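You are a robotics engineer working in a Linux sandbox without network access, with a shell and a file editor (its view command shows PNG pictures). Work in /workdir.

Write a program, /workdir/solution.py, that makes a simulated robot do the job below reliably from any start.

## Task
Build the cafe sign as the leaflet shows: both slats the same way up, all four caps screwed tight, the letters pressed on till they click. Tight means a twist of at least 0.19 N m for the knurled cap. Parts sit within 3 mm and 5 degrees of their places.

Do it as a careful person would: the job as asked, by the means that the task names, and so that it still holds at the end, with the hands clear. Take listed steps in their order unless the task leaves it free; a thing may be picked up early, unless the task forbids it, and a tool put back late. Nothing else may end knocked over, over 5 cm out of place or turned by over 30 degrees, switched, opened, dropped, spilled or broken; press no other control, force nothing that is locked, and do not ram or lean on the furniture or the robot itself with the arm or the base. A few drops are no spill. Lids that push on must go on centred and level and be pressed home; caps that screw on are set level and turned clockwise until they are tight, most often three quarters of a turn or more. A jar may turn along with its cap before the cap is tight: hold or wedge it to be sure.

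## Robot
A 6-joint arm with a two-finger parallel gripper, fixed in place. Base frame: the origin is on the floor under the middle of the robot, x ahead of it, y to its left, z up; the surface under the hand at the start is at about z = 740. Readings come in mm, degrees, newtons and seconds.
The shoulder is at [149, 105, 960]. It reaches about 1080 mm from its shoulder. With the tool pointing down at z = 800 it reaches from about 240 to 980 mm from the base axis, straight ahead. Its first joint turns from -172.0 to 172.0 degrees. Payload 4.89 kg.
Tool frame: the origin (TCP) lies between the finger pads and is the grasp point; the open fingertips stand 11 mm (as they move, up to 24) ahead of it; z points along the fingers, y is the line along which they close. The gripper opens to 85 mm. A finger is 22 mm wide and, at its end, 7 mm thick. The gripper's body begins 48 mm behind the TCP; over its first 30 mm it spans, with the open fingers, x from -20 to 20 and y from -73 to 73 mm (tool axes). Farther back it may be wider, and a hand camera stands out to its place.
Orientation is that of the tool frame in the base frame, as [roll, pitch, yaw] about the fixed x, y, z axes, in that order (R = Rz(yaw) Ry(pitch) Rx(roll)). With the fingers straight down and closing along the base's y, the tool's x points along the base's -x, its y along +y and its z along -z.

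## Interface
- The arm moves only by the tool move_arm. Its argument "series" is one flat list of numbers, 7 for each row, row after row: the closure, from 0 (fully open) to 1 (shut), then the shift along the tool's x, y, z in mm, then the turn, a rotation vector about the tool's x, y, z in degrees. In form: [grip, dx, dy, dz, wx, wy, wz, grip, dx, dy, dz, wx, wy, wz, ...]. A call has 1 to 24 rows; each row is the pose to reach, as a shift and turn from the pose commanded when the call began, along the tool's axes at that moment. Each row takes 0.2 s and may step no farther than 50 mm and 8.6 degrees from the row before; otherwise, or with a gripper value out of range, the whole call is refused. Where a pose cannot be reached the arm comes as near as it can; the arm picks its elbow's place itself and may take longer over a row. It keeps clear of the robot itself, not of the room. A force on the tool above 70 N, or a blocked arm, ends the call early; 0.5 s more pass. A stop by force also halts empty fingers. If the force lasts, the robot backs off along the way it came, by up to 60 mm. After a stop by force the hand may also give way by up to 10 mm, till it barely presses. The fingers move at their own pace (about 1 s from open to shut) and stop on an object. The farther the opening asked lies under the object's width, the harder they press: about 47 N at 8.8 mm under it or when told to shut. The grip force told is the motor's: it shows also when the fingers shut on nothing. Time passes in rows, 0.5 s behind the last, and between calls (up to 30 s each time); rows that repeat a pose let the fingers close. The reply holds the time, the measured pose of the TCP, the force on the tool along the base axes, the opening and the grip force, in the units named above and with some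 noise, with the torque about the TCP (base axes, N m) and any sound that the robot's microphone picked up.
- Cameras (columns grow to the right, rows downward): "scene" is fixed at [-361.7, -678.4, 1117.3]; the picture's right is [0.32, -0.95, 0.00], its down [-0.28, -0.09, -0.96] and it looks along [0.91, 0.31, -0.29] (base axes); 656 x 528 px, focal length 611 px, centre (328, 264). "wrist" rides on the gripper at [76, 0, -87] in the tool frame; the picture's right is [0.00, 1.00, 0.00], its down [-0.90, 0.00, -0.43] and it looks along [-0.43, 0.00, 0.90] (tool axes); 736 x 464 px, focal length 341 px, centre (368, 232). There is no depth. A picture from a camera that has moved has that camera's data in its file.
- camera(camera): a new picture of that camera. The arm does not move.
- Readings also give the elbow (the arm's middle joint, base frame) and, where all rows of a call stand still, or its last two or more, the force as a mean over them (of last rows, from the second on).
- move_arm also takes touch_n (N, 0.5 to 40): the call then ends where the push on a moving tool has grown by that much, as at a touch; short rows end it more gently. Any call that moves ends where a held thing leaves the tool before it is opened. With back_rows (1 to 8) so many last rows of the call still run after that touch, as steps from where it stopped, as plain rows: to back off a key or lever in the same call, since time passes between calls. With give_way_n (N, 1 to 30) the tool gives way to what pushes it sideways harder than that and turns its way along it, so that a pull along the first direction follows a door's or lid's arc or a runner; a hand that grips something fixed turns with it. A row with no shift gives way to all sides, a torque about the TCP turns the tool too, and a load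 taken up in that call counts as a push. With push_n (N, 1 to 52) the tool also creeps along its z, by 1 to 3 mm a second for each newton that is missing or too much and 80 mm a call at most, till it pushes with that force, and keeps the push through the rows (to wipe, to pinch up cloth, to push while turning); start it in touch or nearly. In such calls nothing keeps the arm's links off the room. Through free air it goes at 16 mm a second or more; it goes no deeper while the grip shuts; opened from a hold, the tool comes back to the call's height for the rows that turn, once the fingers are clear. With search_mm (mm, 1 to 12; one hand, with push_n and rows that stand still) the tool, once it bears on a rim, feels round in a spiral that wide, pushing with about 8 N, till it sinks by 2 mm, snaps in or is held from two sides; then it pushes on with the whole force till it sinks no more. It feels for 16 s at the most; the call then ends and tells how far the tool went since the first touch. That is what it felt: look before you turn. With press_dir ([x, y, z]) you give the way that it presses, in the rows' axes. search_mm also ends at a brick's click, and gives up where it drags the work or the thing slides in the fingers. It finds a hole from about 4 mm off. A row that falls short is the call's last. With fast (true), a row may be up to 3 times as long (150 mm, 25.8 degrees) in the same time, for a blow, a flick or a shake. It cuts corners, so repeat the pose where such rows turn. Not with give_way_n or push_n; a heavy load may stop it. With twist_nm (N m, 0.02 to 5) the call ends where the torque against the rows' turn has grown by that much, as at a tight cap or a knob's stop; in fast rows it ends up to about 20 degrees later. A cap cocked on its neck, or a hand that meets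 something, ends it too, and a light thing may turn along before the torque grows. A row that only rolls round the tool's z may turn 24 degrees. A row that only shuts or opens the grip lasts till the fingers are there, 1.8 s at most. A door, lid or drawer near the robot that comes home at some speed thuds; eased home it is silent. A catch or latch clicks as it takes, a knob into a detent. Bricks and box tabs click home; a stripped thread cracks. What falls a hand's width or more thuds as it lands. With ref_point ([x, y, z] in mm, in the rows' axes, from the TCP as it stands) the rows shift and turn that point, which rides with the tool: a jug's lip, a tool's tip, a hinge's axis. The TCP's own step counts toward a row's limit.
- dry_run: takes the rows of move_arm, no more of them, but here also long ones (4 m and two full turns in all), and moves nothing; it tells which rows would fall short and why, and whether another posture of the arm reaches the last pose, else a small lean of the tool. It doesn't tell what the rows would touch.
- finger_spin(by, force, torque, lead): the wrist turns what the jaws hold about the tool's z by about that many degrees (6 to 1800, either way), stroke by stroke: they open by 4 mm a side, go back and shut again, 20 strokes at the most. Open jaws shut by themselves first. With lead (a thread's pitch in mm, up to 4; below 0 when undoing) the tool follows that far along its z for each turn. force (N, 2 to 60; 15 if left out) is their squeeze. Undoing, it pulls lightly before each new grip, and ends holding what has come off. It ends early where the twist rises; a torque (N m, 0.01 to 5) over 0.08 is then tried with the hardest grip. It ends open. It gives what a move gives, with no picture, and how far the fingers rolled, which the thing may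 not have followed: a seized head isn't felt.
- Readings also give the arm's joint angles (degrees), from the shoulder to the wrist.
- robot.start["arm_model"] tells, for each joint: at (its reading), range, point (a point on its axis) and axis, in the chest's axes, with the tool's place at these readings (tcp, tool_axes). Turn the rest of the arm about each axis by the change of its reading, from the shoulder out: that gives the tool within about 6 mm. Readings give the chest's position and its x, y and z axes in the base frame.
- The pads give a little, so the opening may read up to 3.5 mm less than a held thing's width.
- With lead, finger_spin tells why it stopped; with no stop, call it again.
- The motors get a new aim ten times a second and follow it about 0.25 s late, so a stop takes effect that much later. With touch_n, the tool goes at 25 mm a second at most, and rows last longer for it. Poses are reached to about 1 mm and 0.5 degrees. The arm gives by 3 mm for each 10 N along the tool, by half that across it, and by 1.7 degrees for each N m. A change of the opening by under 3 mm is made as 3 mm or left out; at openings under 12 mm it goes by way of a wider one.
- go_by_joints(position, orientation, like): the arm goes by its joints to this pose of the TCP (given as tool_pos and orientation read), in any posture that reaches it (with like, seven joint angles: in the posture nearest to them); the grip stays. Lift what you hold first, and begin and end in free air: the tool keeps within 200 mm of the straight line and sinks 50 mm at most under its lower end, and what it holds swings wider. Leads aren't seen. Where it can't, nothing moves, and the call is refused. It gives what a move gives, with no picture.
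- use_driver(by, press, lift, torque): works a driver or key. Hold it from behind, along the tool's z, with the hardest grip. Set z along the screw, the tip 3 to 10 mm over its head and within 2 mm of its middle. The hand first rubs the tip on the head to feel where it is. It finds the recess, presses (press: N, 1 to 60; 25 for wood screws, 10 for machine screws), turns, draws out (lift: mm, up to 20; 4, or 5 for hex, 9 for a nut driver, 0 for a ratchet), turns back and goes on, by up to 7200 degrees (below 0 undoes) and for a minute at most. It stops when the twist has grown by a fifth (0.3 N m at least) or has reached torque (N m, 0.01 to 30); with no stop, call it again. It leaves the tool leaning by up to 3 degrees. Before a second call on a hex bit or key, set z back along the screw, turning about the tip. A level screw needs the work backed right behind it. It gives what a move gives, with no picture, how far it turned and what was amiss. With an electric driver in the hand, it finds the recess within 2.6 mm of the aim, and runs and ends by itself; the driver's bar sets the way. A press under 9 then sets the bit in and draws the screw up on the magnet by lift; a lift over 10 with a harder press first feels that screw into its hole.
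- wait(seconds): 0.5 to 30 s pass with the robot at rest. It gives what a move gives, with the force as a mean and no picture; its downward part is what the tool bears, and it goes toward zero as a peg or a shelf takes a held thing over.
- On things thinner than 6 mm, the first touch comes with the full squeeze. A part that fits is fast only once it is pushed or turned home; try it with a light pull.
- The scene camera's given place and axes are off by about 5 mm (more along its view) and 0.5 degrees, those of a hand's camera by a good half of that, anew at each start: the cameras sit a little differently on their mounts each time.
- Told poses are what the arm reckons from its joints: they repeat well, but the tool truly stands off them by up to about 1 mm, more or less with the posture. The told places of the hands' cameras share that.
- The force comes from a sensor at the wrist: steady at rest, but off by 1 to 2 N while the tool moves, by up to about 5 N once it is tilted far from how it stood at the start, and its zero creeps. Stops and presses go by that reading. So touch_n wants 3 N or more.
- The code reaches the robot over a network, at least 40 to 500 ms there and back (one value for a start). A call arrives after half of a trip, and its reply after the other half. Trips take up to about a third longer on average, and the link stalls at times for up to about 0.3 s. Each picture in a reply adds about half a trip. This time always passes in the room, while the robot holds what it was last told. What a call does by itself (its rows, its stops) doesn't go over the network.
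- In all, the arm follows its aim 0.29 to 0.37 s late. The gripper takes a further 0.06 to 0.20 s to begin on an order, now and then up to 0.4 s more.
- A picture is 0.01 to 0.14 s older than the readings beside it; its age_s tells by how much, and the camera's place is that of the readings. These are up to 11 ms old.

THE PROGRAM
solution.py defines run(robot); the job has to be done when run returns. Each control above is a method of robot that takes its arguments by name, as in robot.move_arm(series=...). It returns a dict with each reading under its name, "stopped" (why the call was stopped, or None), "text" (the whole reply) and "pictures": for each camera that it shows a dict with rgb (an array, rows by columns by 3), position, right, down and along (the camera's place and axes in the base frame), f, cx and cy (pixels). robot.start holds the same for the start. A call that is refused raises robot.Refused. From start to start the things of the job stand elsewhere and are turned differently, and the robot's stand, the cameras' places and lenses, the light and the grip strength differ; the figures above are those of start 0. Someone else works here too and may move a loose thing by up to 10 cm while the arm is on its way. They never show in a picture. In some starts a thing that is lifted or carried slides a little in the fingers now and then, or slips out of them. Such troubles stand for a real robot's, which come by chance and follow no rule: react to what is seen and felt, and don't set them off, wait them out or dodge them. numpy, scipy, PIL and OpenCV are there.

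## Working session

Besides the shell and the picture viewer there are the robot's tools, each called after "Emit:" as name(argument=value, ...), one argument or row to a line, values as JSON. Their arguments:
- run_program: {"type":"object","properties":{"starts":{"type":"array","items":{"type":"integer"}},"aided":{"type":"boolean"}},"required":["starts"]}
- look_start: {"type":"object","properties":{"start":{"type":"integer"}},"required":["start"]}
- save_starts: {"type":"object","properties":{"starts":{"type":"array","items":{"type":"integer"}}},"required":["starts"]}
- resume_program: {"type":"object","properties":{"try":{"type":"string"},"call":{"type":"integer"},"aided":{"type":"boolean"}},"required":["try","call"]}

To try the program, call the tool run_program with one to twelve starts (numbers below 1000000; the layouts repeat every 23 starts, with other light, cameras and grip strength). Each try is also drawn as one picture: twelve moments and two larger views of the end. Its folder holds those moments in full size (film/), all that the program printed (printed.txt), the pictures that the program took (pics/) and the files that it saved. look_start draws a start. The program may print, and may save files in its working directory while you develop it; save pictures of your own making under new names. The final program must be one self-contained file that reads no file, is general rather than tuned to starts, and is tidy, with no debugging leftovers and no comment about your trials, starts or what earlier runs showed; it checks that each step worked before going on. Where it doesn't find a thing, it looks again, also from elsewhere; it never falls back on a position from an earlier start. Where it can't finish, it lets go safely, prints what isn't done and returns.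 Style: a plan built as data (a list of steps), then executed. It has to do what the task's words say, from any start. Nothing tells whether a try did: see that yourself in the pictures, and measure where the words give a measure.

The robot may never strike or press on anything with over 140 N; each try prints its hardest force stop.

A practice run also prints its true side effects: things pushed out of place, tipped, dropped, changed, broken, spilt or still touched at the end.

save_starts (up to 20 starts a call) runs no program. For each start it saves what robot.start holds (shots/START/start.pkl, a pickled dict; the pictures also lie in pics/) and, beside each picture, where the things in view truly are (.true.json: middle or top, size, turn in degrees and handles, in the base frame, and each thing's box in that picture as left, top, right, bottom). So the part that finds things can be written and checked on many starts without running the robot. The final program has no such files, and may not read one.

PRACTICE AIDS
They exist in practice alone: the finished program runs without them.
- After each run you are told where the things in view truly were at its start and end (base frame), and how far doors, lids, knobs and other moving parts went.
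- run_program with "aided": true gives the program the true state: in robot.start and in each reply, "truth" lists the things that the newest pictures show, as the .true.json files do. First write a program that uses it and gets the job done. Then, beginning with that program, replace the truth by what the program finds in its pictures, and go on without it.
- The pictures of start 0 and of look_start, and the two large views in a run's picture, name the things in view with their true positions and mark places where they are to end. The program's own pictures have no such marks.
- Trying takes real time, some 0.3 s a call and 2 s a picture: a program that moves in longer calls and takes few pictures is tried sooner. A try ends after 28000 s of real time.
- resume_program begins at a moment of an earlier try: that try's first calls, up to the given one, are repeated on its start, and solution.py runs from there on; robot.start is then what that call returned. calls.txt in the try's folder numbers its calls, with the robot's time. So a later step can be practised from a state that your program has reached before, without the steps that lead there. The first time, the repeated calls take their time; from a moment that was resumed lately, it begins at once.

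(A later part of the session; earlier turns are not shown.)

```bash
cd /workdir && cat src/b_arm.py && cat src/c_bench.py
```

```text
# ---------------------------------------------------------------- the arm

NEAREST, MOST_FOLDED = 290.0, 650.0


class Arm:
    """Moves the hand to absolute poses and keeps the newest readings."""

    def __init__(self, robot):
        self.robot, self.table, self.sounds = robot, TABLE_HEIGHT, ""
        self.note(robot.start)
        self.opening = self.width
        model = robot.start["arm_model"]
        point, axis = np.array(model["point"]), np.array(model["axis"])
        self.shoulder = point[0] + robot.start["chest position"] - UP * TABLE_HEIGHT
        self.side_offset = (point[5] - point[0]) @ axis[1]
        self.links = [norm(np.cross(point[b] - point[a], axis[1])) for a, b in ((1, 3), (3, 4))]
        self.wrist_offset = abs((point[6] - point[5]) @ axis[5])
        self.hand_length = abs((model["tcp"] - point[5]) @ axis[6])

    def note(self, reply):
        self.reply, self.width = reply, reply["width"]
        self.sounds += str(reply.get("heard") or "")
        if reply.get("heard") or reply.get("stopped"): log('   reply', reply.get("heard"), (reply.get("stopped") or '')[:70], reply['tool_pos'], reply['force'], reply['wrist_torque'], reply['width'])  #DBG
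        self.pose = shift(*np.subtract(reply["tool_pos"], UP * self.table))
        self.pose[:3, :3] = Rotation.from_euler("xyz", reply["orientation"], degrees=True).as_matrix()

    def polar(self, point):
        """Bearing and distance of a point from the first joint's axis."""
        x, y = point[:2] - self.shoulder[:2]
        return np.degrees(np.arctan2(y, x)), np.hypot(x, y)

    def at_polar(self, bearing, distance, z):
        return apply(shift(*self.shoulder[:2]) @ turn(z=bearing), (distance, 0, z))

    def above(self, place, z):
        """The hand pointing down over a place, or as near as it gets, its camera on the robot's side."""
        bearing, distance = self.polar(place)
        return flat(*self.at_polar(bearing, np.clip(distance, NEAREST + 60, 820), z), bearing) @ HAND_DOWN

    def posture(self, pose):
        """How much more the arm could stretch at this pose, and how far its last joint is rolled."""
        wrist = apply(pose, -UP * self.hand_length)
        bearing, distance = self.polar(wrist)
        side = turn(z=bearing - np.degrees(np.arcsin(min(1, self.side_offset / distance))))[:3, 1]
        back = unit(np.cross(side, pose[:3, 2]))
        span = norm(np.cross(wrist + self.wrist_offset * back - self.shoulder, side))
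        roll = np.degrees(np.arctan2(back @ pose[:3, 1], back @ pose[:3, 0]))
        return sum(self.links) - span, roll

    def reaches(self, pose, spare=8.0):
        """Whether the arm gets there. Fingers that point far back at the robot would bring the forearm low."""
        (left, roll), (bearing, distance) = self.posture(pose), self.polar(pose[:3, 3])
        outward = turn(z=bearing)[:3, 0] @ pose[:3, 2]
        return (spare < left < MOST_FOLDED - spare and abs(roll) < 169 and distance > NEAREST
                and outward > 0.8 * pose[2, 2])

    def within_reach(self, pose):
        """The pose, shifted in or out as far as the elbow needs."""
        bearing, distance = self.polar(pose[:3, 3])
        outward = turn(z=bearing)[:3, 0]
        pose = shift(*outward * max(0, NEAREST - distance)) @ pose
        for _ in range(6):
            left = self.posture(pose)[0]
            pose = shift(*outward * (left - np.clip(left, 2, MOST_FOLDED))) @ pose
        return pose

    def follow(self, poses, **options):
        """Runs through the poses, one a row. Tells whether it got to the last."""
        closure = float(np.clip(1 - self.opening / 85, 0, 1))
        origin = self.pose
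        for first in range(0, len(poses), 24):
            rows = poses[first:first + 24]
            series = [float(v) for row in rows for v in (closure, *twist_of(inv(origin) @ row))]
            self.note(self.robot.move_arm(series=series, **options))
            origin = rows[-1]
            if self.reply["stopped"] or (not options and norm((self.pose - origin)[:3, 3]) > 10):
                log('   short', self.pose[:3, 3], origin[:3, 3], self.posture(self.pose), self.reply['joint angles']) if not self.reply["stopped"] else 0  #DBG
                return False
        return True

    def slide(self, way, step=20.0, rest=0, **options):
        """Moves straight without turning."""
        count = int(norm(way) / step) + 1
        poses = [shift(*np.multiply(way, k / count)) @ self.pose for k in range(1, count + 1)]
        return self.follow(poses + poses[-1:] * rest, **options)

    def set_opening(self, opening):
        self.opening = opening
        self.follow([self.pose] * 2)

    def roll(self, angle, **options):
        """Turns the hand about its own axis; clockwise from above, if it points down."""
        steps = np.linspace(0, angle, int(abs(angle) / 23.5) + 2)[1:]
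        return self.follow([self.pose @ turn(z=step) for step in steps], **options)

    def settle(self, target, near=0.3, straight=0.15):
        """Takes out what a move has left over. The arm skips tiny moves, so each gets a detour."""
        for _ in range(8):
            spin = twist_of(inv(self.pose) @ target)[3:]
            log('   spin', spin)  #DBG
            if norm(spin * [0.4, 0.4, 1]) <= straight:
                break
            self.follow([self.pose @ turn(*spin - 1.5 * unit(spin))])
            self.follow([self.pose @ turn(*twist_of(inv(self.pose) @ target)[3:])] * 2)
        for _ in range(5):
            way = target[:3, 3] - self.pose[:3, 3]
            log('   way', way, twist_of(inv(self.pose) @ target)[3:])  #DBG
            if norm(way * [1, 1, 0.2]) <= near:
                break
            if way[2] > -1.5:
                self.slide(way + 3 * UP, rest=1)
            self.slide(target[:3, 3] - self.pose[:3, 3], rest=2)

    def attitude(self, pose):
        """Heading and lean of the hand. The heading is counted so that it never wraps the last joint."""
        lean = swing(-UP, pose[:3, 2])
        joint = self.polar(pose[:3, 3])[0] + self.posture(pose)[1]
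        return np.r_[joint + wrap(yaw_of(turn(*-lean) @ pose @ HAND_DOWN) - joint), lean]

    def route(self, start, end):
        """Rows along the straight line between two poses, bent where it would leave the arm's reach."""
        a, b = (np.r_[pose[:3, 3], self.attitude(pose)] for pose in (start, end))
        for step in (40, 30, 20, 10):
            count = int(max(norm((b - a)[:3]) / step, norm((b - a)[3:]) / 7.5)) + 2
            rows = [self.within_reach(shift(*row[:3]) @ turn(*row[4:]) @ turn(z=row[3]) @ HAND_DOWN)
                    for row in np.linspace(a, b, count)]
            if norm(np.diff(rows, axis=0)[:, :3, 3], axis=1).max() < 46:
                break
        return rows[1:]

    def path(self, stops, height):
        """Rows that rise to the height, pass over the stops and come down at the last one."""
        raised = [shift(z=max(0, height - pose[2, 3])) @ pose for pose in (self.pose, *stops)]
        poses = [self.pose, *raised, stops[-1]]
        rows = [row for a, b in zip(poses, poses[1:]) if not np.allclose(a, b) for row in self.route(a, b)]
        return rows + [self.within_reach(stops[-1])] * 2


# ---------------------------------------------------------------- what is on the bench

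CRUISE, LOOKOUT, SURVEY_HEIGHT = 100.0, 160.0, 305.0
CAMERA_IN_TOOL = np.array([76.4, 0.0, -87.4])
STUDS = grid([-STUD_X, STUD_X], [-STUD_Y, STUD_Y], [BOARD.height])


@dataclass(frozen=True)
class Seat:
    """A part's place on the board.

    The part rests `perch` above it on the tips of its studs or pins, and `rest` above it once it
    is on them but not yet fastened.
    """
    shape: Prism
    x: float
    y: float
    z: float
    perch: float
    rest: float = 0.0

    def on(self, board, gap=0.0):
        return board @ shift(self.x, self.y, self.z + gap)


WHITE_SEAT, TEAL_SEAT = Seat(WHITE_SLAT, 0, STUD_Y, 38, 14), Seat(TEAL_SLAT, 0, -STUD_Y, 38, 14)


class Bench:
    """Looks at the bench and keeps track of what lies where."""

    def __init__(self, robot):
        self.robot, self.arm = robot, Arm(robot)
        told = View(robot.start["pictures"]["wrist"]).told
        self.camera, self.gain = shift(*CAMERA_IN_TOOL @ self.arm.pose[:3, :3].T @ told[:3, :3]), 1.0
        self.board = self.table = self.held = None
        self.loose, self.fitted, self.leaflet, self.racks = [], [], [], []
        self.surveys, self.poor_spots, self.tumbled = 0, [], set()

    def travel(self, *stops, height=CRUISE):
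        """Moves the hand over the stops to the last one, by a detour if the leaflet stands in the way."""
        arm, points = self.arm, hand_points(85)[::3]
        height = max(height, CRUISE + max(lean_of(pose) for pose in (arm.pose, *stops)) - 30)
        for inward in (0, 60, 120, 180, 240):
            via = [shift(*turn(z=arm.polar(pose[:3, 3])[0])[:3, 0] * -inward) @ pose for pose in (arm.pose, *stops)]
            rows = arm.path([*via, stops[-1]], height)
            room = [min((thing.distance(apply(row, points)).min() for thing in self.leaflet), default=99)
                    for row in (arm.pose, *rows)]
            if min(room) >= min(20, room[0] - 2, room[-1] - 2):
                break
        if inward: log(' detour', inward, min(room), room[0], room[-1])  #DBG
        if not arm.follow(rows):
            raise Setback(f"the arm was stopped on its way ({arm.reply['stopped'] or 'out of reach'})")

    def look(self, pose=None, height=CRUISE):
        """A picture from the wrist, taken at rest, here or with the hand at the given pose."""
        if pose is not None:
            self.travel(pose, height=height)
        self.arm.note(self.robot.wait(seconds=0.5))
        picture = self.robot.camera(camera="wrist")["pictures"]["wrist"]
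        keep(picture, self)  #DBG
        return View(picture, self.camera, self.gain, self.arm.pose, self.arm.width)

    def in_hand(self):
        return [Thing(self.held.shape, self.arm.pose @ self.held.pose)] if self.held else []

    def on_board(self):
        return ([Thing(STUD, self.board @ shift(*stud)) for stud in STUDS]
                + [Thing(seat.shape, seat.on(self.board)) for seat in self.fitted])

    def obstacles(self):
        return [Thing(BOARD, self.board), *self.on_board(), *self.loose, *self.leaflet, *self.racks]

    def covers(self):
        """The things that hide what is behind them, as far as they were seen clearly."""
        return [thing for thing in self.obstacles() if thing.shape is not RACK and (
            thing.support > 0.8 or not (thing.shape.small and thing.standing))] + self.in_hand()

    def clearances(self, hand, opening, part=None):
        """How near the hand at this pose comes to the table and to each thing but the part."""
        points = apply(hand, hand_points(opening))
        others = [thing for thing in self.obstacles() if thing is not part and not (
            thing.shape is RACK and part and thing.distance(part.place) < 20)]
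        return np.array([5 * points[:, 2].min(), *(thing.distance(points).min() for thing in others)])

    def circle_round(self, place):
        """Close views of a place from as many sides as the arm gets to."""
        arm, poses = self.arm, []
        arm.opening = 85
        for heading in arm.polar(place)[0] + spread(135, 15):
            hands = (flat(*place[:2], CRUISE + place[2] / 2, heading) @ shift(-back) @ HAND_DOWN for back in (45, 100, 155, 210))
            poses += islice((hand for hand in hands if arm.reaches(hand) and self.clearances(hand, 85).min() > 20), 1)
        picks = np.unique(np.linspace(0, len(poses) - 1, 4).round().astype(int)) if poses else ()
        return [self.look(poses[i]) for i in picks]

    def table_spots(self, nearest, farthest):
        """Points that are surely on the table, since they lie among the things that were found on it."""
        points = lattice(self.board[:3, 3], 800, 20).reshape(-1, 3)
        distance = norm(points[:, :2] - self.arm.shoulder[:2], axis=1)
        return points[(self.table.find_simplex(points[:, :2]) >= 0) & (nearest < distance) & (distance < farthest)]

    def note(self, part, sure=False):
        """Notes a small part, in place of what older or poorer views showed there."""
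        rivals = [old for old in self.loose if old.shape.small and old.distance(part.middle) < 6]
        if sure or all(part.blur < max(old.blur, 1.0) and part.support > old.support - 0.15 for old in rivals):
            self.loose = [old for old in self.loose if old not in rivals] + [part]

    def note_small(self, view):
        for part in find_small(view, [thing for thing in self.covers() if not (thing.shape.small and thing.standing)]):
            self.note(part)

    def note_slats(self, views, centre, half):
        """Notes the slats that are still loose, on their rack or off it."""
        for seat in (TEAL_SEAT, WHITE_SEAT):
            for level in () if seat in self.fitted else (RACK.height, 0.0):
                pose = spot_large(views, seat.shape, centre, half, level, self.leaflet)
                if pose is not None and self.note_slat(views, seat.shape, pose):
                    break

    def note_slat(self, views, shape, pose):
        slat = fit_large(views, shape, pose, TUMBLING if shape in self.tumbled else SLIDING)
        log(' slat', shape.name, twist_of(slat.pose), slat.support)  #DBG
        if slat.support > 0.55:
            self.loose = [old for old in self.loose if old.shape is not shape] + [slat]
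        return slat.support > 0.55

    def examine(self, shape, place):
        """Looks from all sides for a small part that may lie any way up. Notes it and gives it, or None."""
        views = self.circle_round(place)
        part = find_fallen(views, shape, place, self.covers()) if views else None
        log(' examine', shape.name, place, part and (part.middle, part.pose[2, :3], part.support)); [draw(v, [part], 'fallen', (), k - len(views) + 1) for k, v in enumerate(views) if part]  #DBG
        if part is None:
            return None
        if shape is SPACER and part.pose[:3, 2] @ (self.arm.shoulder - part.middle) < 0:
            part.pose = part.pose @ shift(z=shape.height) @ turn(x=180)
        if tilt_of(part.pose) < 8 and part.place[2] < 2:
            part.pose = flat(*part.middle[:2], 0, yaw_of(part.pose))
            part = part if shape.round else best(read_letter(view, part.place) for view in views)
        self.note(part, sure=True)
        return part

    def hunt(self, shape, views, place, radius):
        """Searches for a lost small part: where its colour shows unexplained, then where it would not show."""
        blobs = [top for view in views for shapes, top in find_blobs(view, self.covers())
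                 if shape in shapes and norm(top - view.eye) < 1.7 * view.eye[2]]
        blobs = [top for top in blobs if sum(25 < norm(top - other) < 90 for other in blobs) < 2]
        hidden = [place * [1, 1, 0], *apply(self.board, grid([-125, 0, 125], [-45, 45], [30]))]
        seen = []
        for spot in (spot for spots in (blobs, hidden) for spot in sorted(spots, key=lambda spot: norm(spot - place))):
            if norm((spot - place)[:2]) < radius and all(norm((spot - old)[:2]) > 35 for old in seen):
                seen.append(spot)
                if (part := self.examine(shape, spot)) and part.shape is shape:
                    return

    def look_round(self, shape, place):
        """Notes what lies round a place from which a part has gone."""
        arm, (bearing, distance) = self.arm, self.arm.polar(place)
        arm.opening = 85
        view = self.look(arm.above(arm.at_polar(bearing, distance - 60, 0), SURVEY_HEIGHT))
        self.note_slats([view], place, 400)
        if shape.small and shape in self.tumbled:
            self.hunt(shape, [view], place, 250)
        self.note_small(view)

    def survey(self):
        """Looks over the bench from two rings of places, which differ from one survey to the next. Gives the views."""
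        arm, scene = self.arm, View(self.robot.start["pictures"]["scene"])
        middle = arm.polar(scene.on_level(scene.centre, 0)[0] if self.board is None else self.board[:3, 3])[0]
        aside, ahead = [(0, 0), (14, 60), (-14, -60)][self.surveys % 3]
        way = 1 if arm.polar(arm.pose[:3, 3])[0] < middle else -1
        self.surveys, arm.opening = self.surveys + 1, 85
        views = [self.look(arm.above(arm.at_polar(middle + aside + way * bearing, 450 + ahead, 0), SURVEY_HEIGHT), SURVEY_HEIGHT)
                 for bearing in spread(45, 45)]
        if self.table is None:
            balance = TABLE_COLOUR / np.median(views[1].rgb[views[1].free > 0], 0)
            self.gain *= balance
            for view in views:
                view.rgb *= balance
        centre = self.spot_board(views, arm.at_polar(middle, 650, 0), 750)
        middle = middle if centre is None else arm.polar(centre[:3, 3])[0]
        places = [arm.at_polar(middle + aside - way * bearing, 750 + ahead, 0) for bearing in spread(48, 24)]
        views += [self.look(arm.above(place, SURVEY_HEIGHT)) for place in places if wood_share(views, place) > 0.5]
        board = self.spot_board(views, arm.at_polar(middle, 650, 0), 750)
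        if board is None:
            raise Setback("the board is not to be seen")
        self.board, self.loose = board, []
        self.leaflet = find_leaflet(views, board[:3, 3]) or self.leaflet
        self.note_slats(views, board[:3, 3], 650)
        for view in views:
            self.note_small(view)
        if self.table is None:
            self.racks = racks_under([slat for slat in self.loose if slat.place[2] > 8])
            sure = [thing for thing in self.obstacles() if thing.support > 0.8 and thing.shape is not LEAFLET]
            self.table = Delaunay(np.vstack([apply(thing.pose, thing.shape.corners)[:, :2] for thing in sure]))
        log('survey', len(views), twist_of(board), [(t.shape.name, *t.place[:2].round().tolist(), round(t.support, 2)) for t in self.loose])  #DBG
        return views

    def calibrate_camera(self):
        """Looks at one bare spot of the table from all sides."""
        spots = self.table_spots(430, 740)
        room = np.min([np.minimum(thing.distance(spots) * (4 if thing.shape.small else 1), 260)
                       for thing in self.obstacles() + self.poor_spots], 0)
        room[np.min([thing.distance(spots) for thing in self.leaflet], 0, initial=999) < 180] = 0
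        spot = spots[room.argmax()]
        self.poor_spots.append(Thing(CAP, shift(*spot)))
        frame = flat(*spot, self.arm.polar(spot)[0])
        self.travel(frame @ flat(0, 0, SURVEY_HEIGHT, 60) @ HAND_DOWN, height=0)
        views = [self.look(frame @ turn(*lean) @ flat(0, 0, distance, roll) @ HAND_DOWN) for *lean, roll, distance in (
            (0, 0, 135, 120), (25, 0, 60, 150), (0, 0, 0, 100), (0, -25, 0, 150),
            (0, 20, 0, 150), (-25, 0, -60, 150), (0, 0, -135, 120))]
        self.camera, level = calibrate(views, self.camera, spot, self.obstacles())
        self.arm.table += level
        self.arm.note(self.arm.reply)
        bare = [rgb[seen] for rgb, seen in (view.colours(lattice(spot, 120, 5), self.obstacles()) for view in views)]
        self.gain *= TABLE_COLOUR / np.median(np.vstack(bare), 0)

    def spot_board(self, views, centre, half):
        """The board's pose, found anew by its colour or by that of the white slat on it; or None."""
        seat = WHITE_SEAT if WHITE_SEAT in self.fitted else Seat(BOARD, 0, 0, 0, 0)
        pose = spot_large(views, seat.shape, centre, half, seat.z, self.leaflet + self.in_hand())
        if pose is None:
            return None
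        pose = fit_large(views, seat.shape, pose, covers=self.in_hand()).pose
        if self.board is not None and pose[:3, 0] @ self.board[:3, 0] < 0:
            pose = pose @ turn(z=180)
        return pose @ inv(seat.on(np.eye(4)))

    def track_board(self, view, slack=SLIDING):
        """Corrects the board's pose, and tells whether it is still about where it was."""
        slats = [Thing(seat.shape, seat.on(np.eye(4))) for seat in self.fitted if not seat.shape.small]
        sign = Stack([Thing(BOARD, np.eye(4)), *slats])
        held = [Thing(thing.shape, thing.pose @ shift(y=y)) for thing in self.in_hand() for y in (-3, 3)]
        seen = fit([view], sign, self.board, slack, self.on_board() + held + self.loose, (7, 4, 3))
        log(' board', twist_of(inv(self.board) @ seen.pose)[[0, 1, 5]], seen.support); draw(view, [Thing(m.shape, seen.pose @ m.pose) for m in sign.members], 'board', self.on_board() + self.in_hand())  #DBG
        if seen.support > 0.5:
            self.board = seen.pose
        return seen.support > 0.5

    def view_board(self):
        """Looks across the whole board, after searching for it if it has been moved."""
        arm = self.arm
        for _ in range(2):
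            poses = [self.board @ turn(z=yaw) @ shift(x, 0, LOOKOUT) @ HAND_DOWN
                     for x in (0, -30, 30, -60, 60, -100, 100, -150, 150) for yaw in (90, -90)]
            poses = [pose for pose in poses if arm.reaches(pose) and abs(arm.posture(pose)[1]) < 115]
            if poses:
                view = self.look(min(poses[:2], key=lambda pose: norm(pose - self.board @ shift(z=LOOKOUT))
                                     + abs(arm.attitude(pose)[0] - arm.attitude(arm.pose)[0]) / 20))
                if self.track_board(view):
                    return view
            view = self.look(arm.above(self.board[:3, 3], SURVEY_HEIGHT))
            board = self.spot_board([view], self.board[:3, 3], 400)
            if board is not None:
                self.board = board
            elif not self.held:
                self.survey()
        raise Setback("the board is not where it was")

    def view_part(self, view, seat, gap):
        """The part at a seat as this view shows it, and whether it sits there as it should."""
        shape, pose = seat.shape, seat.on(self.board, gap)
        covers = [thing for thing in self.on_board() if norm(thing.place - seat.on(self.board)[:3, 3]) > 1]
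        part = fit([view], shape, pose, (3, 3, 0, 0, 0, 3) if shape.small else (3, 3, 5, 1, 3, 3), covers, WIDE)
        off = twist_of(inv(pose) @ part.pose)
        log(' check', shape.name, off, part.support); draw(view, [part], 'check', covers)  #DBG
        return part, part.support > 0.5 and norm(off[:3]) < 2.8 and all(abs(off[3:]) < (4, 1.2, 4))

    def sits(self, view, seat, gap=0.0):
        """Whether the part sits at its seat. Where this view leaves a doubt, two closer ones decide."""
        if self.view_part(view, seat, gap)[1]:
            return True
        self.arm.opening = 85
        for roll in (45, -45):
            view = self.look(self.arm.above(seat.on(self.board)[:3, 3], CRUISE + 20) @ turn(z=roll))
            if self.track_board(view) and self.view_part(view, seat, gap)[1]:
                return True
        return False
```

```bash
cd /workdir && sed -n 1,270p src/d_build.py
```

```text
# ---------------------------------------------------------------- handling the parts

PLAY, SQUEEZE = 10.0, 12.0
CAP_TORQUE = 0.28


@dataclass
class Grasp:
    """The hand's pose in the frame of a part, the part's width there, and its side that is to end up on top.

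    A direct grasp lets the part go on to its seat; after any other it is set down and taken anew.
    """
    hand: np.ndarray
    width: float
    up: np.ndarray
    cost: float
    direct: bool = False

    @property
    def opening(self):
        """The opening to come in with. It is narrow for the slats, which lie close together."""
        return self.width + (PLAY if self.width < 50 else PLAY / 2)


def pinches(shape):
    """Where a shape can be pinched: a frame closing along its y, the width, how low the tips may go, a cost."""
    middle = shape.height / 2
    if not shape.small:
        return [(flat(x, 0, middle, yaw), 52, floor, 3 * abs(x) + 40 * (floor + 11))
                for x, yaw, floor in grid(spread(40, 20), [0, 180], [-11, -5, 1])]
    if shape.round:
        across = [(flat(0, 0, middle, yaw), 2 * shape.radius, 3, 0) for yaw in range(0, 360, 10)]
    else:
        across = [(flat(-7 if shape is LETTERS["F"] else 0, 0, middle, yaw), 40, 3, 0) for yaw in (0, 180)]
        across += [(flat(0, y, middle, yaw), 32, 3, 150)
                   for y, yaw in grid([12] if shape is LETTERS["F"] else [12, -12], [90, -90])]
    solid = 0 if shape.round or shape is LETTERS["A"] else -7
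    return across + [(shift(solid, 0, middle) @ turn(x=side), shape.height, 3, 200) for side in (90, -90)]


def turns_left(shape, up):
    """How many quarter turns a part with this side on top is from upright. An F stands on its stem's side only."""
    if abs(up[2]) > 0.5:
        return 0 if up[2] > 0 else np.inf
    return 1 if shape.small and (shape is not LETTERS["F"] or up[0] > 0.5) else np.inf


def grasps(part):
    """The ways to take a part so that the hand stays above ground both here and where it is set down."""
    shape, top = part.shape, part.pose[2, :3]
    for pinch, width, floor, cost in pinches(shape):
        ups = [up for up in (*pinch[:3, [0, 2]].T, *-pinch[:3, [0, 2]].T) if turns_left(shape, up) < 2]
        reach, points = tip_reach(width), hand_points(width)
        for angle in np.arange(0, 360, 7.5):
            aimed = pinch @ turn(y=angle) @ shift(z=max(8, shape.height / 2 - floor) - reach)
            for up in ups if aimed[:3, 2] @ top < -0.49 else ():
                hand, leans = aimed, np.degrees(np.arccos(np.clip(-np.array([top, up]) @ aimed[:3, 2], -1, 1)))
                for way in (top, up) if shape.small else (up,):
                    lack = (shape.corners @ way).min() + floor - (apply(hand, points) @ way).min()
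                    hand = shift(*way * max(0, lack)) @ hand
                x, y, z = apply(inv(hand), pinch[:3, 3])
                if leans[1] < 61 and abs(x) < 10 and abs(y) < 2 and z < reach + 6:
                    effort = 4 * leans.sum() + 10 * max(0, z - reach) + 1000 * turns_left(shape, up)
                    yield Grasp(hand, width, up, cost + effort)


class Builder(Bench):
    """The actions that the plan is made of. Each raises Setback unless it has seen or felt its result."""

    def __init__(self, robot):
        super().__init__(robot)
        self.seat = self.grasp = self.taken_from = None
        self.misses = []

    def strain(self, hand, opening, part=None):
        """How awkward it is to bring the open hand down to this pose; infinite if it can't be done."""
        if not all(self.arm.reaches(shift(z=z) @ hand) for z in (0, 90)):
            return np.inf
        room = self.clearances(hand, opening, part)
        if room.min() < 0.5:
            return np.inf
        misses = sum(norm((hand - miss)[:3, 3]) < 12 and abs(hand[:3, 1] @ miss[:3, 1]) > 0.9 for miss in self.misses)
        return abs(self.arm.posture(hand)[1]) / 2 + 3 * (np.maximum(10 - room, 0) ** 2).sum() + 400 * misses

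    def plan_grasp(self, part, seat):
        """The best grasp of a part that is meant for this seat, or None."""
        arm, chosen = self.arm, None
        for grasp in sorted(grasps(part), key=lambda grasp: grasp.cost):
            if chosen and grasp.cost > chosen.cost:
                break
            there, shape = seat.on(self.board) @ grasp.hand, part.shape
            grasp.direct = (shape.round or arm.reaches(there)) and (not shape.small or part.standing and lean_of(there) < 1)
            grasp.cost += self.strain(part.pose @ grasp.hand, grasp.opening, part)
            grasp.cost += abs(arm.posture(there)[1]) / 4 * (not shape.round) if grasp.direct else 600
            if grasp.cost < (chosen.cost if chosen else np.inf):
                chosen = grasp
        return chosen

    def look_closely(self, guess, hand):
        """What lies where a part is thought to be, seen from just above its grasp; or None."""
        backed = [hand @ shift(x, 0, -80) for x in (-30, 0)]
        view = self.look(next(filter(self.arm.reaches, backed), backed[-1]))
        slats = [thing for thing in self.loose if not thing.shape.small]
        self.loose.remove(guess)
        self.note_small(view)
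        for slat in () if guess.shape.small else slats:
            self.note_slat([view], slat.shape, slat.pose)
        there = [thing for thing in self.loose if norm(thing.place - guess.place) < 12]
        log(' approach', guess.shape.name, guess.place, lean_of(hand), [(t.shape.name, t.place - guess.place, t.support) for t in there]); draw(view, there, 'approach')  #DBG
        return there[-1] if there else None

    def approach(self, seat):
        """Finds a part for the seat, a fallen one first, and makes sure of it from close by. Gives it with its grasp."""
        shape, views, hunted, examined = seat.shape, None, False, None
        for _ in range(14):
            guesses = [thing for thing in self.loose if thing.shape is shape] or [
                thing for thing in self.loose if thing.shape.tone is shape.tone is ORANGE and thing.blur > 0.8]
            plans = [(guess, grasp) for guess in guesses if (grasp := self.plan_grasp(guess, seat))]
            if not plans:
                if hunted:
                    break
                if views:
                    self.tumbled.add(shape)
                    self.hunt(shape, views, self.board[:3, 3], np.inf)
                views, hunted = views or self.survey(), bool(views)
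                continue
            guess, grasp = min(plans, key=lambda plan: (
                plan[0] is not examined, plan[0].standing, plan[1].cost - 300 * plan[0].support))
            if shape.small and shape in self.tumbled and guess is not examined:
                self.loose.remove(guess)
                part = examined = self.examine(shape, guess.middle)
                if part:
                    continue
            elif guess is examined and not grasp.direct:
                return guess, grasp
            else:
                self.arm.opening = grasp.opening
                part = self.look_closely(guess, guess.pose @ grasp.hand)
            if not part:
                self.look_round(shape, guess.place)
                self.tumbled.add(shape)
            elif part.shape is shape and (grasp := self.plan_grasp(part, seat)):
                return part, grasp
        raise Setback(f"no {shape.name} was found where the hand can take it")

    def grips(self, width):
        return -4 < self.arm.width - width < 2.5 and self.arm.reply["grasp_force"] > 5

    def pick_up(self, part, grasp):
        arm, hand = self.arm, part.pose @ grasp.hand
        above = shift(z=apply(part.pose, part.shape.corners)[:, 2].max() + 6 - apply(hand, hand_points(grasp.width))[:, 2].min()) @ hand
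        arm.opening = grasp.opening
        self.travel(above)
        arm.settle(above, 0.7, 0.7)
        self.misses.append(hand)
        if not arm.slide(hand[:3, 3] - arm.pose[:3, 3], 4, touch_n=6) and arm.pose[2, 3] > hand[2, 3] + 3:
            raise Setback(f"the fingers met something beside the {part.shape.name}")
        arm.set_opening(grasp.width - SQUEEZE)
        view = self.look()
        seen = fit([view], part.shape, part.pose, reaches=WIDE) if grasp.direct else Thing(part.shape, arm.pose @ inv(grasp.hand))
        log(' gripped', lean_of(hand), arm.width, arm.reply['grasp_force'], twist_of(inv(part.pose) @ seen.pose)[[0, 1, 5]], seen.support, arm.posture(arm.pose)); draw(view, [seen], 'grip')  #DBG
        if not self.grips(grasp.width) or seen.support < 0.35:
            raise Setback(f"the fingers did not get the {part.shape.name}")
        self.misses.pop()
        self.loose.remove(part)
        self.held = Thing(part.shape, inv(arm.pose) @ seen.pose, seen.support)
        self.grasp, self.taken_from = grasp, seen.pose

    def let_go(self):
        self.held = None
        self.arm.set_opening(min(85, self.arm.width + PLAY + 1))

    def free_place(self, seat):
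        """A pose on the table for the held part, clear of all else, from which it is easy to take it again."""
        arm, shape = self.arm, self.held.shape
        stance = turn(*swing(self.grasp.up, UP)) @ shift(z=-shape.height / 2)
        stance = shift(z=-apply(stance, shape.corners)[:, 2].min()) @ stance
        spots = self.table_spots(430, 830)
        room = np.min([thing.distance(spots) for thing in self.obstacles()], 0)
        for spot in spots[np.argsort(norm(spots - arm.pose[:3, 3], axis=1) - 20 * np.minimum(room, 70))[:120:4]]:
            choices = []
            for yaw in range(0, 360, 30):
                part = Thing(shape, flat(*spot, yaw) @ stance)
                strain = self.strain(part.pose @ self.grasp.hand, self.grasp.opening)
                if strain < 150 and (grasp := self.plan_grasp(part, seat)) and grasp.up[2] > 0.5:
                    choices.append((strain + grasp.cost, part.pose))
            if choices:
                return min(choices, key=lambda choice: choice[0])[1]
        return self.taken_from

    def set_down(self, seat):
        """Puts a small part on a free spot within easy reach, and a slat back where it came from."""
        arm, held = self.arm, self.held
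        place = self.free_place(seat) if held.shape.small else self.taken_from
        self.carry(shift(z=16) @ place @ inv(held.pose))
        arm.slide(-19 * UP, 2, touch_n=4)
        log(' set down', twist_of(inv(place) @ arm.pose @ held.pose), place[:3, 3], lean_of(arm.pose))  #DBG
        self.let_go()
        self.loose.append(Thing(held.shape, place, 1.0, 1.0))

    def carry(self, hand):
        """Takes the held part to where the hand has this pose. A slat is turned well clear of the leaflet."""
        arm, stops = self.arm, [hand]
        if not self.held.shape.small and norm(twist_of(inv(arm.pose) @ hand)[3:]) > 15:
            bearing, distance = arm.polar(self.board[:3, 3])
            place = arm.at_polar(bearing, min(distance, max(600, distance - 90)), CRUISE)
            stops = [shift(*place - pose[:3, 3]) @ pose for pose in (arm.pose, hand)] + stops
        self.travel(*stops)

    def fetch(self, seat):
        """Takes a part for the seat. One that can't go there as it lies is first put down better."""
        self.seat = seat
        for _ in range(7):
            part, grasp = self.approach(seat)
            self.pick_up(part, grasp)
            if grasp.direct:
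                return
            self.set_down(seat)
        raise Setback(f"the {seat.shape.name} can't be held the way that its seat needs")

    def track_held(self, view):
        """Corrects the held part's pose in the hand, since it may have slid."""
        arm, held, shape = self.arm, self.held, self.held.shape
        if not self.grips(self.grasp.width):
            raise Setback(f"the {shape.name} is no longer in the fingers")
        poses = [shift(z=-drop) @ arm.pose @ held.pose for drop in range(-2, 15, 2)]
        sunk = best(fit([view], shape, pose, (0.1, 0.1, 3, 0, 0, 1) if shape.small else (1, 1, 3, 1, 3, 1)) for pose in poses)
        turned = best(fit([view], shape, pose, (0.1, 0.1, 3, 6, 6, 3), reaches=WIDE) for pose in poses)
        seen = turned if turned.support > sunk.support + 0.2 else sunk
        log(' held', twist_of(inv(arm.pose @ held.pose) @ sunk.pose), sunk.support, twist_of(inv(arm.pose @ held.pose) @ turned.pose), turned.support); draw(view, [seen], 'held')  #DBG
        if seen.support < 0.5 * held.support:
            raise Setback(f"the {shape.name} has turned in the fingers")
        held.pose = inv(arm.pose) @ seen.pose

    def track_both(self, view):
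        """Follows the held part and tells whether the board is still there. A slat hides most of the board."""
        self.track_held(view)
        if self.held.shape.small:
            return self.track_board(view)
        before = self.board
        there = self.track_board(view, (0, 3, 0, 0, 0, 1)) and norm(twist_of(inv(before) @ self.board)) < 3
        self.board = before
        return there

    def over_stud(self, seat):
        """A heading for the hand over a stud from which the camera sees both edges of that corner."""
        outward = np.degrees(np.arctan2(np.sign(seat.y), np.sign(seat.x)))
        hands = {aside: seat.on(self.board, 25) @ turn(z=outward + 180 + aside) @ HAND_DOWN for aside in spread(90, 45)}
        return hands[min(hands, key=lambda aside: abs(self.arm.posture(hands[aside])[1]) + 0.7 * abs(aside))]

    def line_up(self, seat, nudge):
        """Holds the part just above the tips of its studs or pins, as the camera sees both."""
        arm, shape, spin = self.arm, seat.shape, np.eye(4)
        for _ in range(3):
            if shape.round:
                spin = turn(z=yaw_of(inv(self.board) @ self.over_stud(seat) @ self.held.pose))
            hover = seat.on(self.board, seat.perch + 14) @ spin @ inv(self.held.pose)
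            if not arm.reaches(hover, 3):
                raise Setback(f"the seat of the {shape.name} is out of reach")
            self.carry(hover)
            view = self.look()
            if self.track_both(view):
                break
            self.view_board()
        else:
            raise Setback("the board keeps moving")
        board = self.board
        if shape.tone is ORANGE:
```

```bash
cd /workdir && sed -n 271,510p src/d_build.py; cat build.sh; cat dev/stress.py
```

```text
            covers = [thing for thing in self.on_board() if thing.shape.small] + self.in_hand()
            slat = fit([view], WHITE_SLAT, WHITE_SEAT.on(board), (3, 3, 0.3, 0, 0, 1), covers)
            log(' print', twist_of(inv(WHITE_SEAT.on(board)) @ slat.pose), slat.support)  #DBG
            board = slat.pose @ inv(WHITE_SEAT.on(np.eye(4))) if slat.support > 0.5 else board
        if shape is SPACER: st = fit([view], STUD, seat.on(board), (2, 2, 0, 0, 0, 0), self.in_hand()); log(' stud', (inv(arm.pose) @ st.pose)[:2, 3] - (inv(arm.pose) @ seat.on(board))[:2, 3], st.support)  #DBG
        hand = seat.on(board, seat.perch + 4) @ flat(*nudge) @ spin @ inv(self.held.pose)
        arm.settle(hand, 0.35, 0.7 if shape.small else 0.2)
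        log(' lined', twist_of(inv(seat.on(board) @ spin) @ arm.pose @ self.held.pose), arm.posture(arm.pose))  #DBG

    def offset(self, seat):
        """How far the held part is from its seat, along the board's axes."""
        return (inv(seat.on(self.board)) @ self.arm.pose @ self.held.pose)[:3, 3]

    def insert(self, seat):
        """Lowers the held part on to its seat, feeling for the studs or pins if it lands on them."""
        arm = self.arm
        for nudge in ((0, 0, 0, 0), (0.8, 0, 0, 0), (-0.8, 0, 0, 0), (0, 0.6, 0, 0.3), (0, -0.6, 0, -0.3)):
            self.line_up(seat, nudge)
            arm.slide((seat.rest - 2.5 - self.offset(seat)[2]) * UP, 1.8, touch_n=4)
            for searched in (False, True):
                there = self.track_both(self.look())
                *aside, gap = self.offset(seat)
                log(' gap', gap, aside, there, arm.reply['force'], arm.reply['wrist_torque'])  #DBG
                if norm(aside) > 6 or not (there or any(nudge)):
                    break
                if gap < min(seat.rest + 3, (seat.rest + seat.perch) / 2):
                    return
                if not searched:
                    arm.follow([arm.pose] * 2, push_n=6, search_mm=2.5)
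        raise Setback(f"the {seat.shape.name} does not go down on to its seat")

    def push_till_click(self, forces):
        for force in forces:
            if "snap" not in self.arm.sounds:
                self.arm.follow([self.arm.pose] * 5, push_n=force)
                log(' push', force, self.arm.pose[:3, 3], self.arm.reply['force'])  #DBG
        self.arm.follow([self.arm.pose] * 3, push_n=2)
        return "snap" in self.arm.sounds

    def mount(self, seat):
        """Brings a part to its seat and makes sure that it stays there."""
        if seat not in self.fitted:
            self.draw_board_near()
            self.fetch(seat)
            self.arm.sounds = ""
            self.insert(seat)
            if seat.shape.tone is ORANGE:
                self.push_till_click((18, 32))
            self.let_go()
            self.fitted.append(seat)
        if not self.sits(self.view_board(), seat, seat.rest * (seat.shape is CAP)):
            self.fitted.remove(seat)
            self.tumbled.add(seat.shape)
            self.look_round(seat.shape, seat.on(self.board)[:3, 3])
            raise Setback(f"the {seat.shape.name} is not seen in its place")

    def hand_over(self, hand):
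        """Brings the open hand to a pose over a fitted part, with a last look at the board on the way."""
        relative = inv(self.board) @ hand
        if not self.track_board(self.look(shift(z=8) @ hand)):
            self.view_board()
            raise Setback("the board has been moved")
        self.arm.settle(self.board @ relative, 0.3, 0.6)

    def press_home(self, seat):
        """Presses on a letter with the fingertips, unless it has clicked already."""
        arm = self.arm
        if "snap" in arm.sounds:
            return
        hands = [seat.on(self.board, 22) @ grasp.hand for grasp in grasps(Thing(seat.shape, np.eye(4))) if grasp.cost < 1]
        arm.opening = 24
        self.hand_over(min(hands, key=lambda hand: abs(arm.posture(hand)[1])))
        arm.slide(-14 * UP, 2, touch_n=4)
        if not self.push_till_click((30, 42, 52, 52)):
            raise Setback(f"the {seat.shape.name} did not click")

    def tighten(self, seat):
        """Runs a cap down its thread in long turns of the wrist, then tries it with the full twist."""
        arm, width = self.arm, 2 * CAP.radius
        hand = seat.on(self.board, 25 + tip_reach(width)) @ HAND_DOWN
        arm.opening = width + PLAY
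        self.hand_over(hand @ turn(z=arm.posture(hand)[1] - 162))
        if not arm.slide(-21 * UP, 4, touch_n=6):
            raise Setback("the fingers met something beside the cap")
        for _ in range(8):
            arm.set_opening(width - 5)
            if not self.grips(width):
                raise Setback("the fingers did not get the cap")
            free = arm.roll(324, twist_nm=0.2, push_n=4)
            log(' stroke', free, arm.pose[:3, 3], arm.posture(arm.pose)[1], arm.reply['force'], arm.reply['wrist_torque'], arm.width, arm.reply['grasp_force'])  #DBG
            if not free:
                break
            arm.set_opening(width + PLAY)
            arm.roll(-324)
        for _ in range(2):
            arm.note(self.robot.finger_spin(by=720, force=15, torque=CAP_TORQUE, lead=1.0))
            log(' spin', arm.pose[:3, 3], arm.reply.get('fingers rolled'), arm.reply.get('strokes'))  #DBG
            if "torque asked" in (arm.reply["stopped"] or ""):
                break
        else:
            raise Setback("the cap does not get tight")
        self.let_go()
        if not self.sits(self.view_board(), seat):
            raise Setback("the cap is not seen down on the slat")

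    def out_of_reach(self, board):
        """By how much each stud lies too far off for an upright hand above it."""
        return np.array([12 - self.arm.posture(board @ shift(x, y, CRUISE) @ HAND_DOWN)[0] for x, y, _ in STUDS])

    def plan_pull(self):
        """The stud and the pull on it that bring the board nearest without running it into anything."""
        choices = []
        for stud in apply(self.board, STUDS[self.out_of_reach(self.board) < 75]):
            bearing, lever = self.arm.polar(stud)[0], stud - self.board[:3, 3]
            for aside, length in grid(spread(60, 15), [15, 30]):
                pull = turn(z=bearing + aside)[:3, 0] * -length
                spin = np.degrees(np.cross(lever, pull)[2] / (lever @ lever + 150 ** 2))
                board = flat(*stud + pull, spin) @ shift(*-stud) @ self.board
                rim = apply(board, BOARD.rim.points + 17 * UP)
                hits = [thing for thing in self.loose + self.racks + self.leaflet if thing.distance(rim).min() < min(
                    20 if thing.shape.small else 15, thing.distance(apply(self.board @ inv(board), rim)).min() - 1)]
                cost = norm(np.maximum(self.out_of_reach(board) + 6, 0)) + 0.1 * length + 0.02 * self.arm.polar(stud)[1]
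                choices.append((cost + sum(10 if thing.shape.small else 100 for thing in hits), stud, pull))
        if not choices:
            raise Setback("the board is out of reach")
        return min(choices, key=lambda choice: choice[0])[1:]

    def draw_board_near(self):
        """Draws the board in by its studs, no farther than an upright hand needs to reach them all."""
        arm = self.arm
        for _ in range(12):
            if self.out_of_reach(self.board).max() <= 0:
                return
            stud, pull = self.plan_pull()
            tips = flat(*stud[:2], 49 if self.fitted else 34, arm.polar(stud)[0])
            hands = [tips @ turn(y=-lean) @ HAND_DOWN @ shift(z=-tip_reach(0)) for lean in (0, 12, 24)]
            hand = next((hand for hand in hands if arm.reaches(shift(z=45) @ hand)), hands[-1])
            log(' pull', self.out_of_reach(self.board), stud, pull, tilt_of(hand))  #DBG
            arm.opening = 2 * CAP.radius + PLAY
            self.travel(shift(z=24) @ hand)
            arm.settle(shift(z=24) @ hand, 0.7, 1.0)
            if arm.slide(-24 * UP, 4, touch_n=6):
                arm.set_opening(0)
                arm.slide(pull, 5, rest=1, touch_n=30)
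                self.let_go()
            self.note_small(self.view_board())
        raise Setback("the board does not come within reach")

    def face_board(self):
        """Chooses the sign's top, the board being the same both ways: the slats need not be turned far."""
        self.view_board()
        ways = [turn(z=self.arm.polar(self.board[:3, 3])[0] - 90)] + [t.pose for t in self.loose if not t.shape.small]
        if sum(way[:3, 0] @ self.board[:3, 0] for way in ways) < 0:
            self.board = self.board @ turn(z=180)

    def inspect(self):
        self.arm.opening = 85
        view = self.view_board()
        amiss = [seat.shape.name for seat in self.fitted
                 if seat.shape is not SPACER and not self.sits(view, seat)]
        if amiss:
            raise Setback(f"not seen in place: {', '.join(amiss)}")

    def recover(self):
        """Empties the hand safely and lifts it clear. Looks for a part that has fallen out of it."""
        arm = self.arm
        arm.note(self.robot.wait(seconds=1.0))
        fallen = self.held and not self.grips(self.grasp.width)
        if self.seat and self.seat not in self.fitted:
            self.tumbled.add(self.seat.shape)
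        if self.held and not fallen:
            self.set_down(self.seat)
        else:
            self.let_go()
        arm.slide(max(0.0, CRUISE - arm.pose[2, 3]) * UP)
        if fallen:
            self.look_round(self.seat.shape, arm.pose[:3, 3])

    def withdraw(self):
        bearing, distance = self.arm.polar(self.arm.pose[:3, 3])
        self.travel(self.arm.above(self.arm.at_polar(bearing, min(distance, 550), 0), SURVEY_HEIGHT), height=LOOKOUT)


# ---------------------------------------------------------------- the plan

@dataclass
class Step:
    goal: str
    action: Callable
    arguments: tuple = ()


def make_plan():
    corners = {f"{row} {side}": (x, y) for row, y in (("upper", STUD_Y), ("lower", -STUD_Y))
               for side, x in (("left", -STUD_X), ("right", STUD_X))}
    plan = [Step("find the board and the parts", Builder.survey),
            Step("calibrate the wrist camera", Builder.calibrate_camera),
            Step("choose the top of the sign", Builder.face_board),
            Step("have all studs within reach", Builder.draw_board_near)]
    for corner, (x, y) in corners.items():
        plan.append(Step(f"put a spacer on the {corner} stud", Builder.mount, (Seat(SPACER, x, y, 18, 34),)))
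    plan += [Step("lay the white slat on the upper studs", Builder.mount, (WHITE_SEAT,)),
             Step("lay the teal slat on the lower studs", Builder.mount, (TEAL_SEAT,))]
    for corner, (x, y) in corners.items():
        seat = Seat(CAP, x, y, 43, 9, 3.4)
        plan += [Step(f"set a cap on the {corner} stud", Builder.mount, (seat,)),
                 Step(f"screw the {corner} cap tight", Builder.tighten, (seat,))]
    for name, x in LETTER_X.items():
        seat = Seat(LETTERS[name], x, STUD_Y, 43, 6, 1.2)
        plan += [Step(f"set the letter {name} on its pins", Builder.mount, (seat,)),
                 Step(f"press the letter {name} till it clicks", Builder.press_home, (seat,))]
    return plan + [Step("check the finished sign", Builder.inspect)]


def attempt(builder, action, *arguments):
    """Runs an action and tells whether it worked."""
    try:
        action(builder, *arguments)
        return True
    except (Setback, builder.robot.Refused) as trouble:
        print(f"Setback: {trouble}")
        return False


def carry_out(builder, step, tries=5):
    for _ in range(tries):
        log('STEP', step.goal)  #DBG
        if attempt(builder, step.action, *step.arguments):
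            return True
        any(attempt(builder, Builder.recover) for _ in range(3))
    return False


def run(robot):
    robot = Spy(robot)  #DBG
    builder, plan = Builder(robot), make_plan()
    while plan and carry_out(builder, plan[0]):
        plan.pop(0)
    attempt(builder, Builder.withdraw)
    print("Not done: " + "; ".join(step.goal for step in plan) if plan else "The sign is built.")
#!/bin/bash
# build.sh [final]
cd /workdir
if [ "$1" = final ]; then cat src/a_core.py src/a_see.py src/b_arm.py src/c_bench.py src/d_build.py | grep -v '#DBG' > solution.py
else cat src/a_core.py src/a_see.py src/b_arm.py src/c_bench.py src/d_build.py dev/dbg.py $1 > solution.py; fi
cat src/a_core.py src/a_see.py src/b_arm.py src/c_bench.py src/d_build.py dev/dbg.py > dev/full.py
python3 -c "exec(open('solution.py').read()); make_plan()" && wc -l solution.py

# practice only: the hand opens in mid-carry now and then, to exercise the recovery
_travel=Bench.travel
RNG=None; DROPS={}
def _drop(self,*stops,height=CRUISE):
    global RNG
    arm=self.arm
    if RNG is None: RNG=np.random.default_rng(int(self.robot.start['pictures']['wrist']['rgb'].sum()))
    if self.held and self.grasp.direct and arm.pose[2,3]<45 and norm((arm.pose-stops[-1])[:2,3])>60 and self.seat not in DROPS:
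        DROPS[self.seat]=1; s=self.held.shape
        if RNG.random()<(.7 if not s.small else .2 if s.round else .6):
            rows=arm.path(stops,CRUISE); k=int(RNG.integers(4,8)) if RNG.random()<.5 else int(RNG.integers(4,len(rows)))
            rows=rows[:k+2]
            if len(rows)>20: arm.follow(rows[:-10]); rows=rows[-10:]
            c=[1-arm.opening/85]*(len(rows)-2)+[1-(arm.width+6)/85]*2
            arm.note(self.robot.move_arm(series=[float(v) for g,row in zip(c,rows) for v in (g,*twist_of(inv(arm.pose)@row))]))
            arm.opening=arm.width; raise Setback('test drop '+s.name)
    _travel(self,*stops,height=height)
Bench.travel=_drop
```

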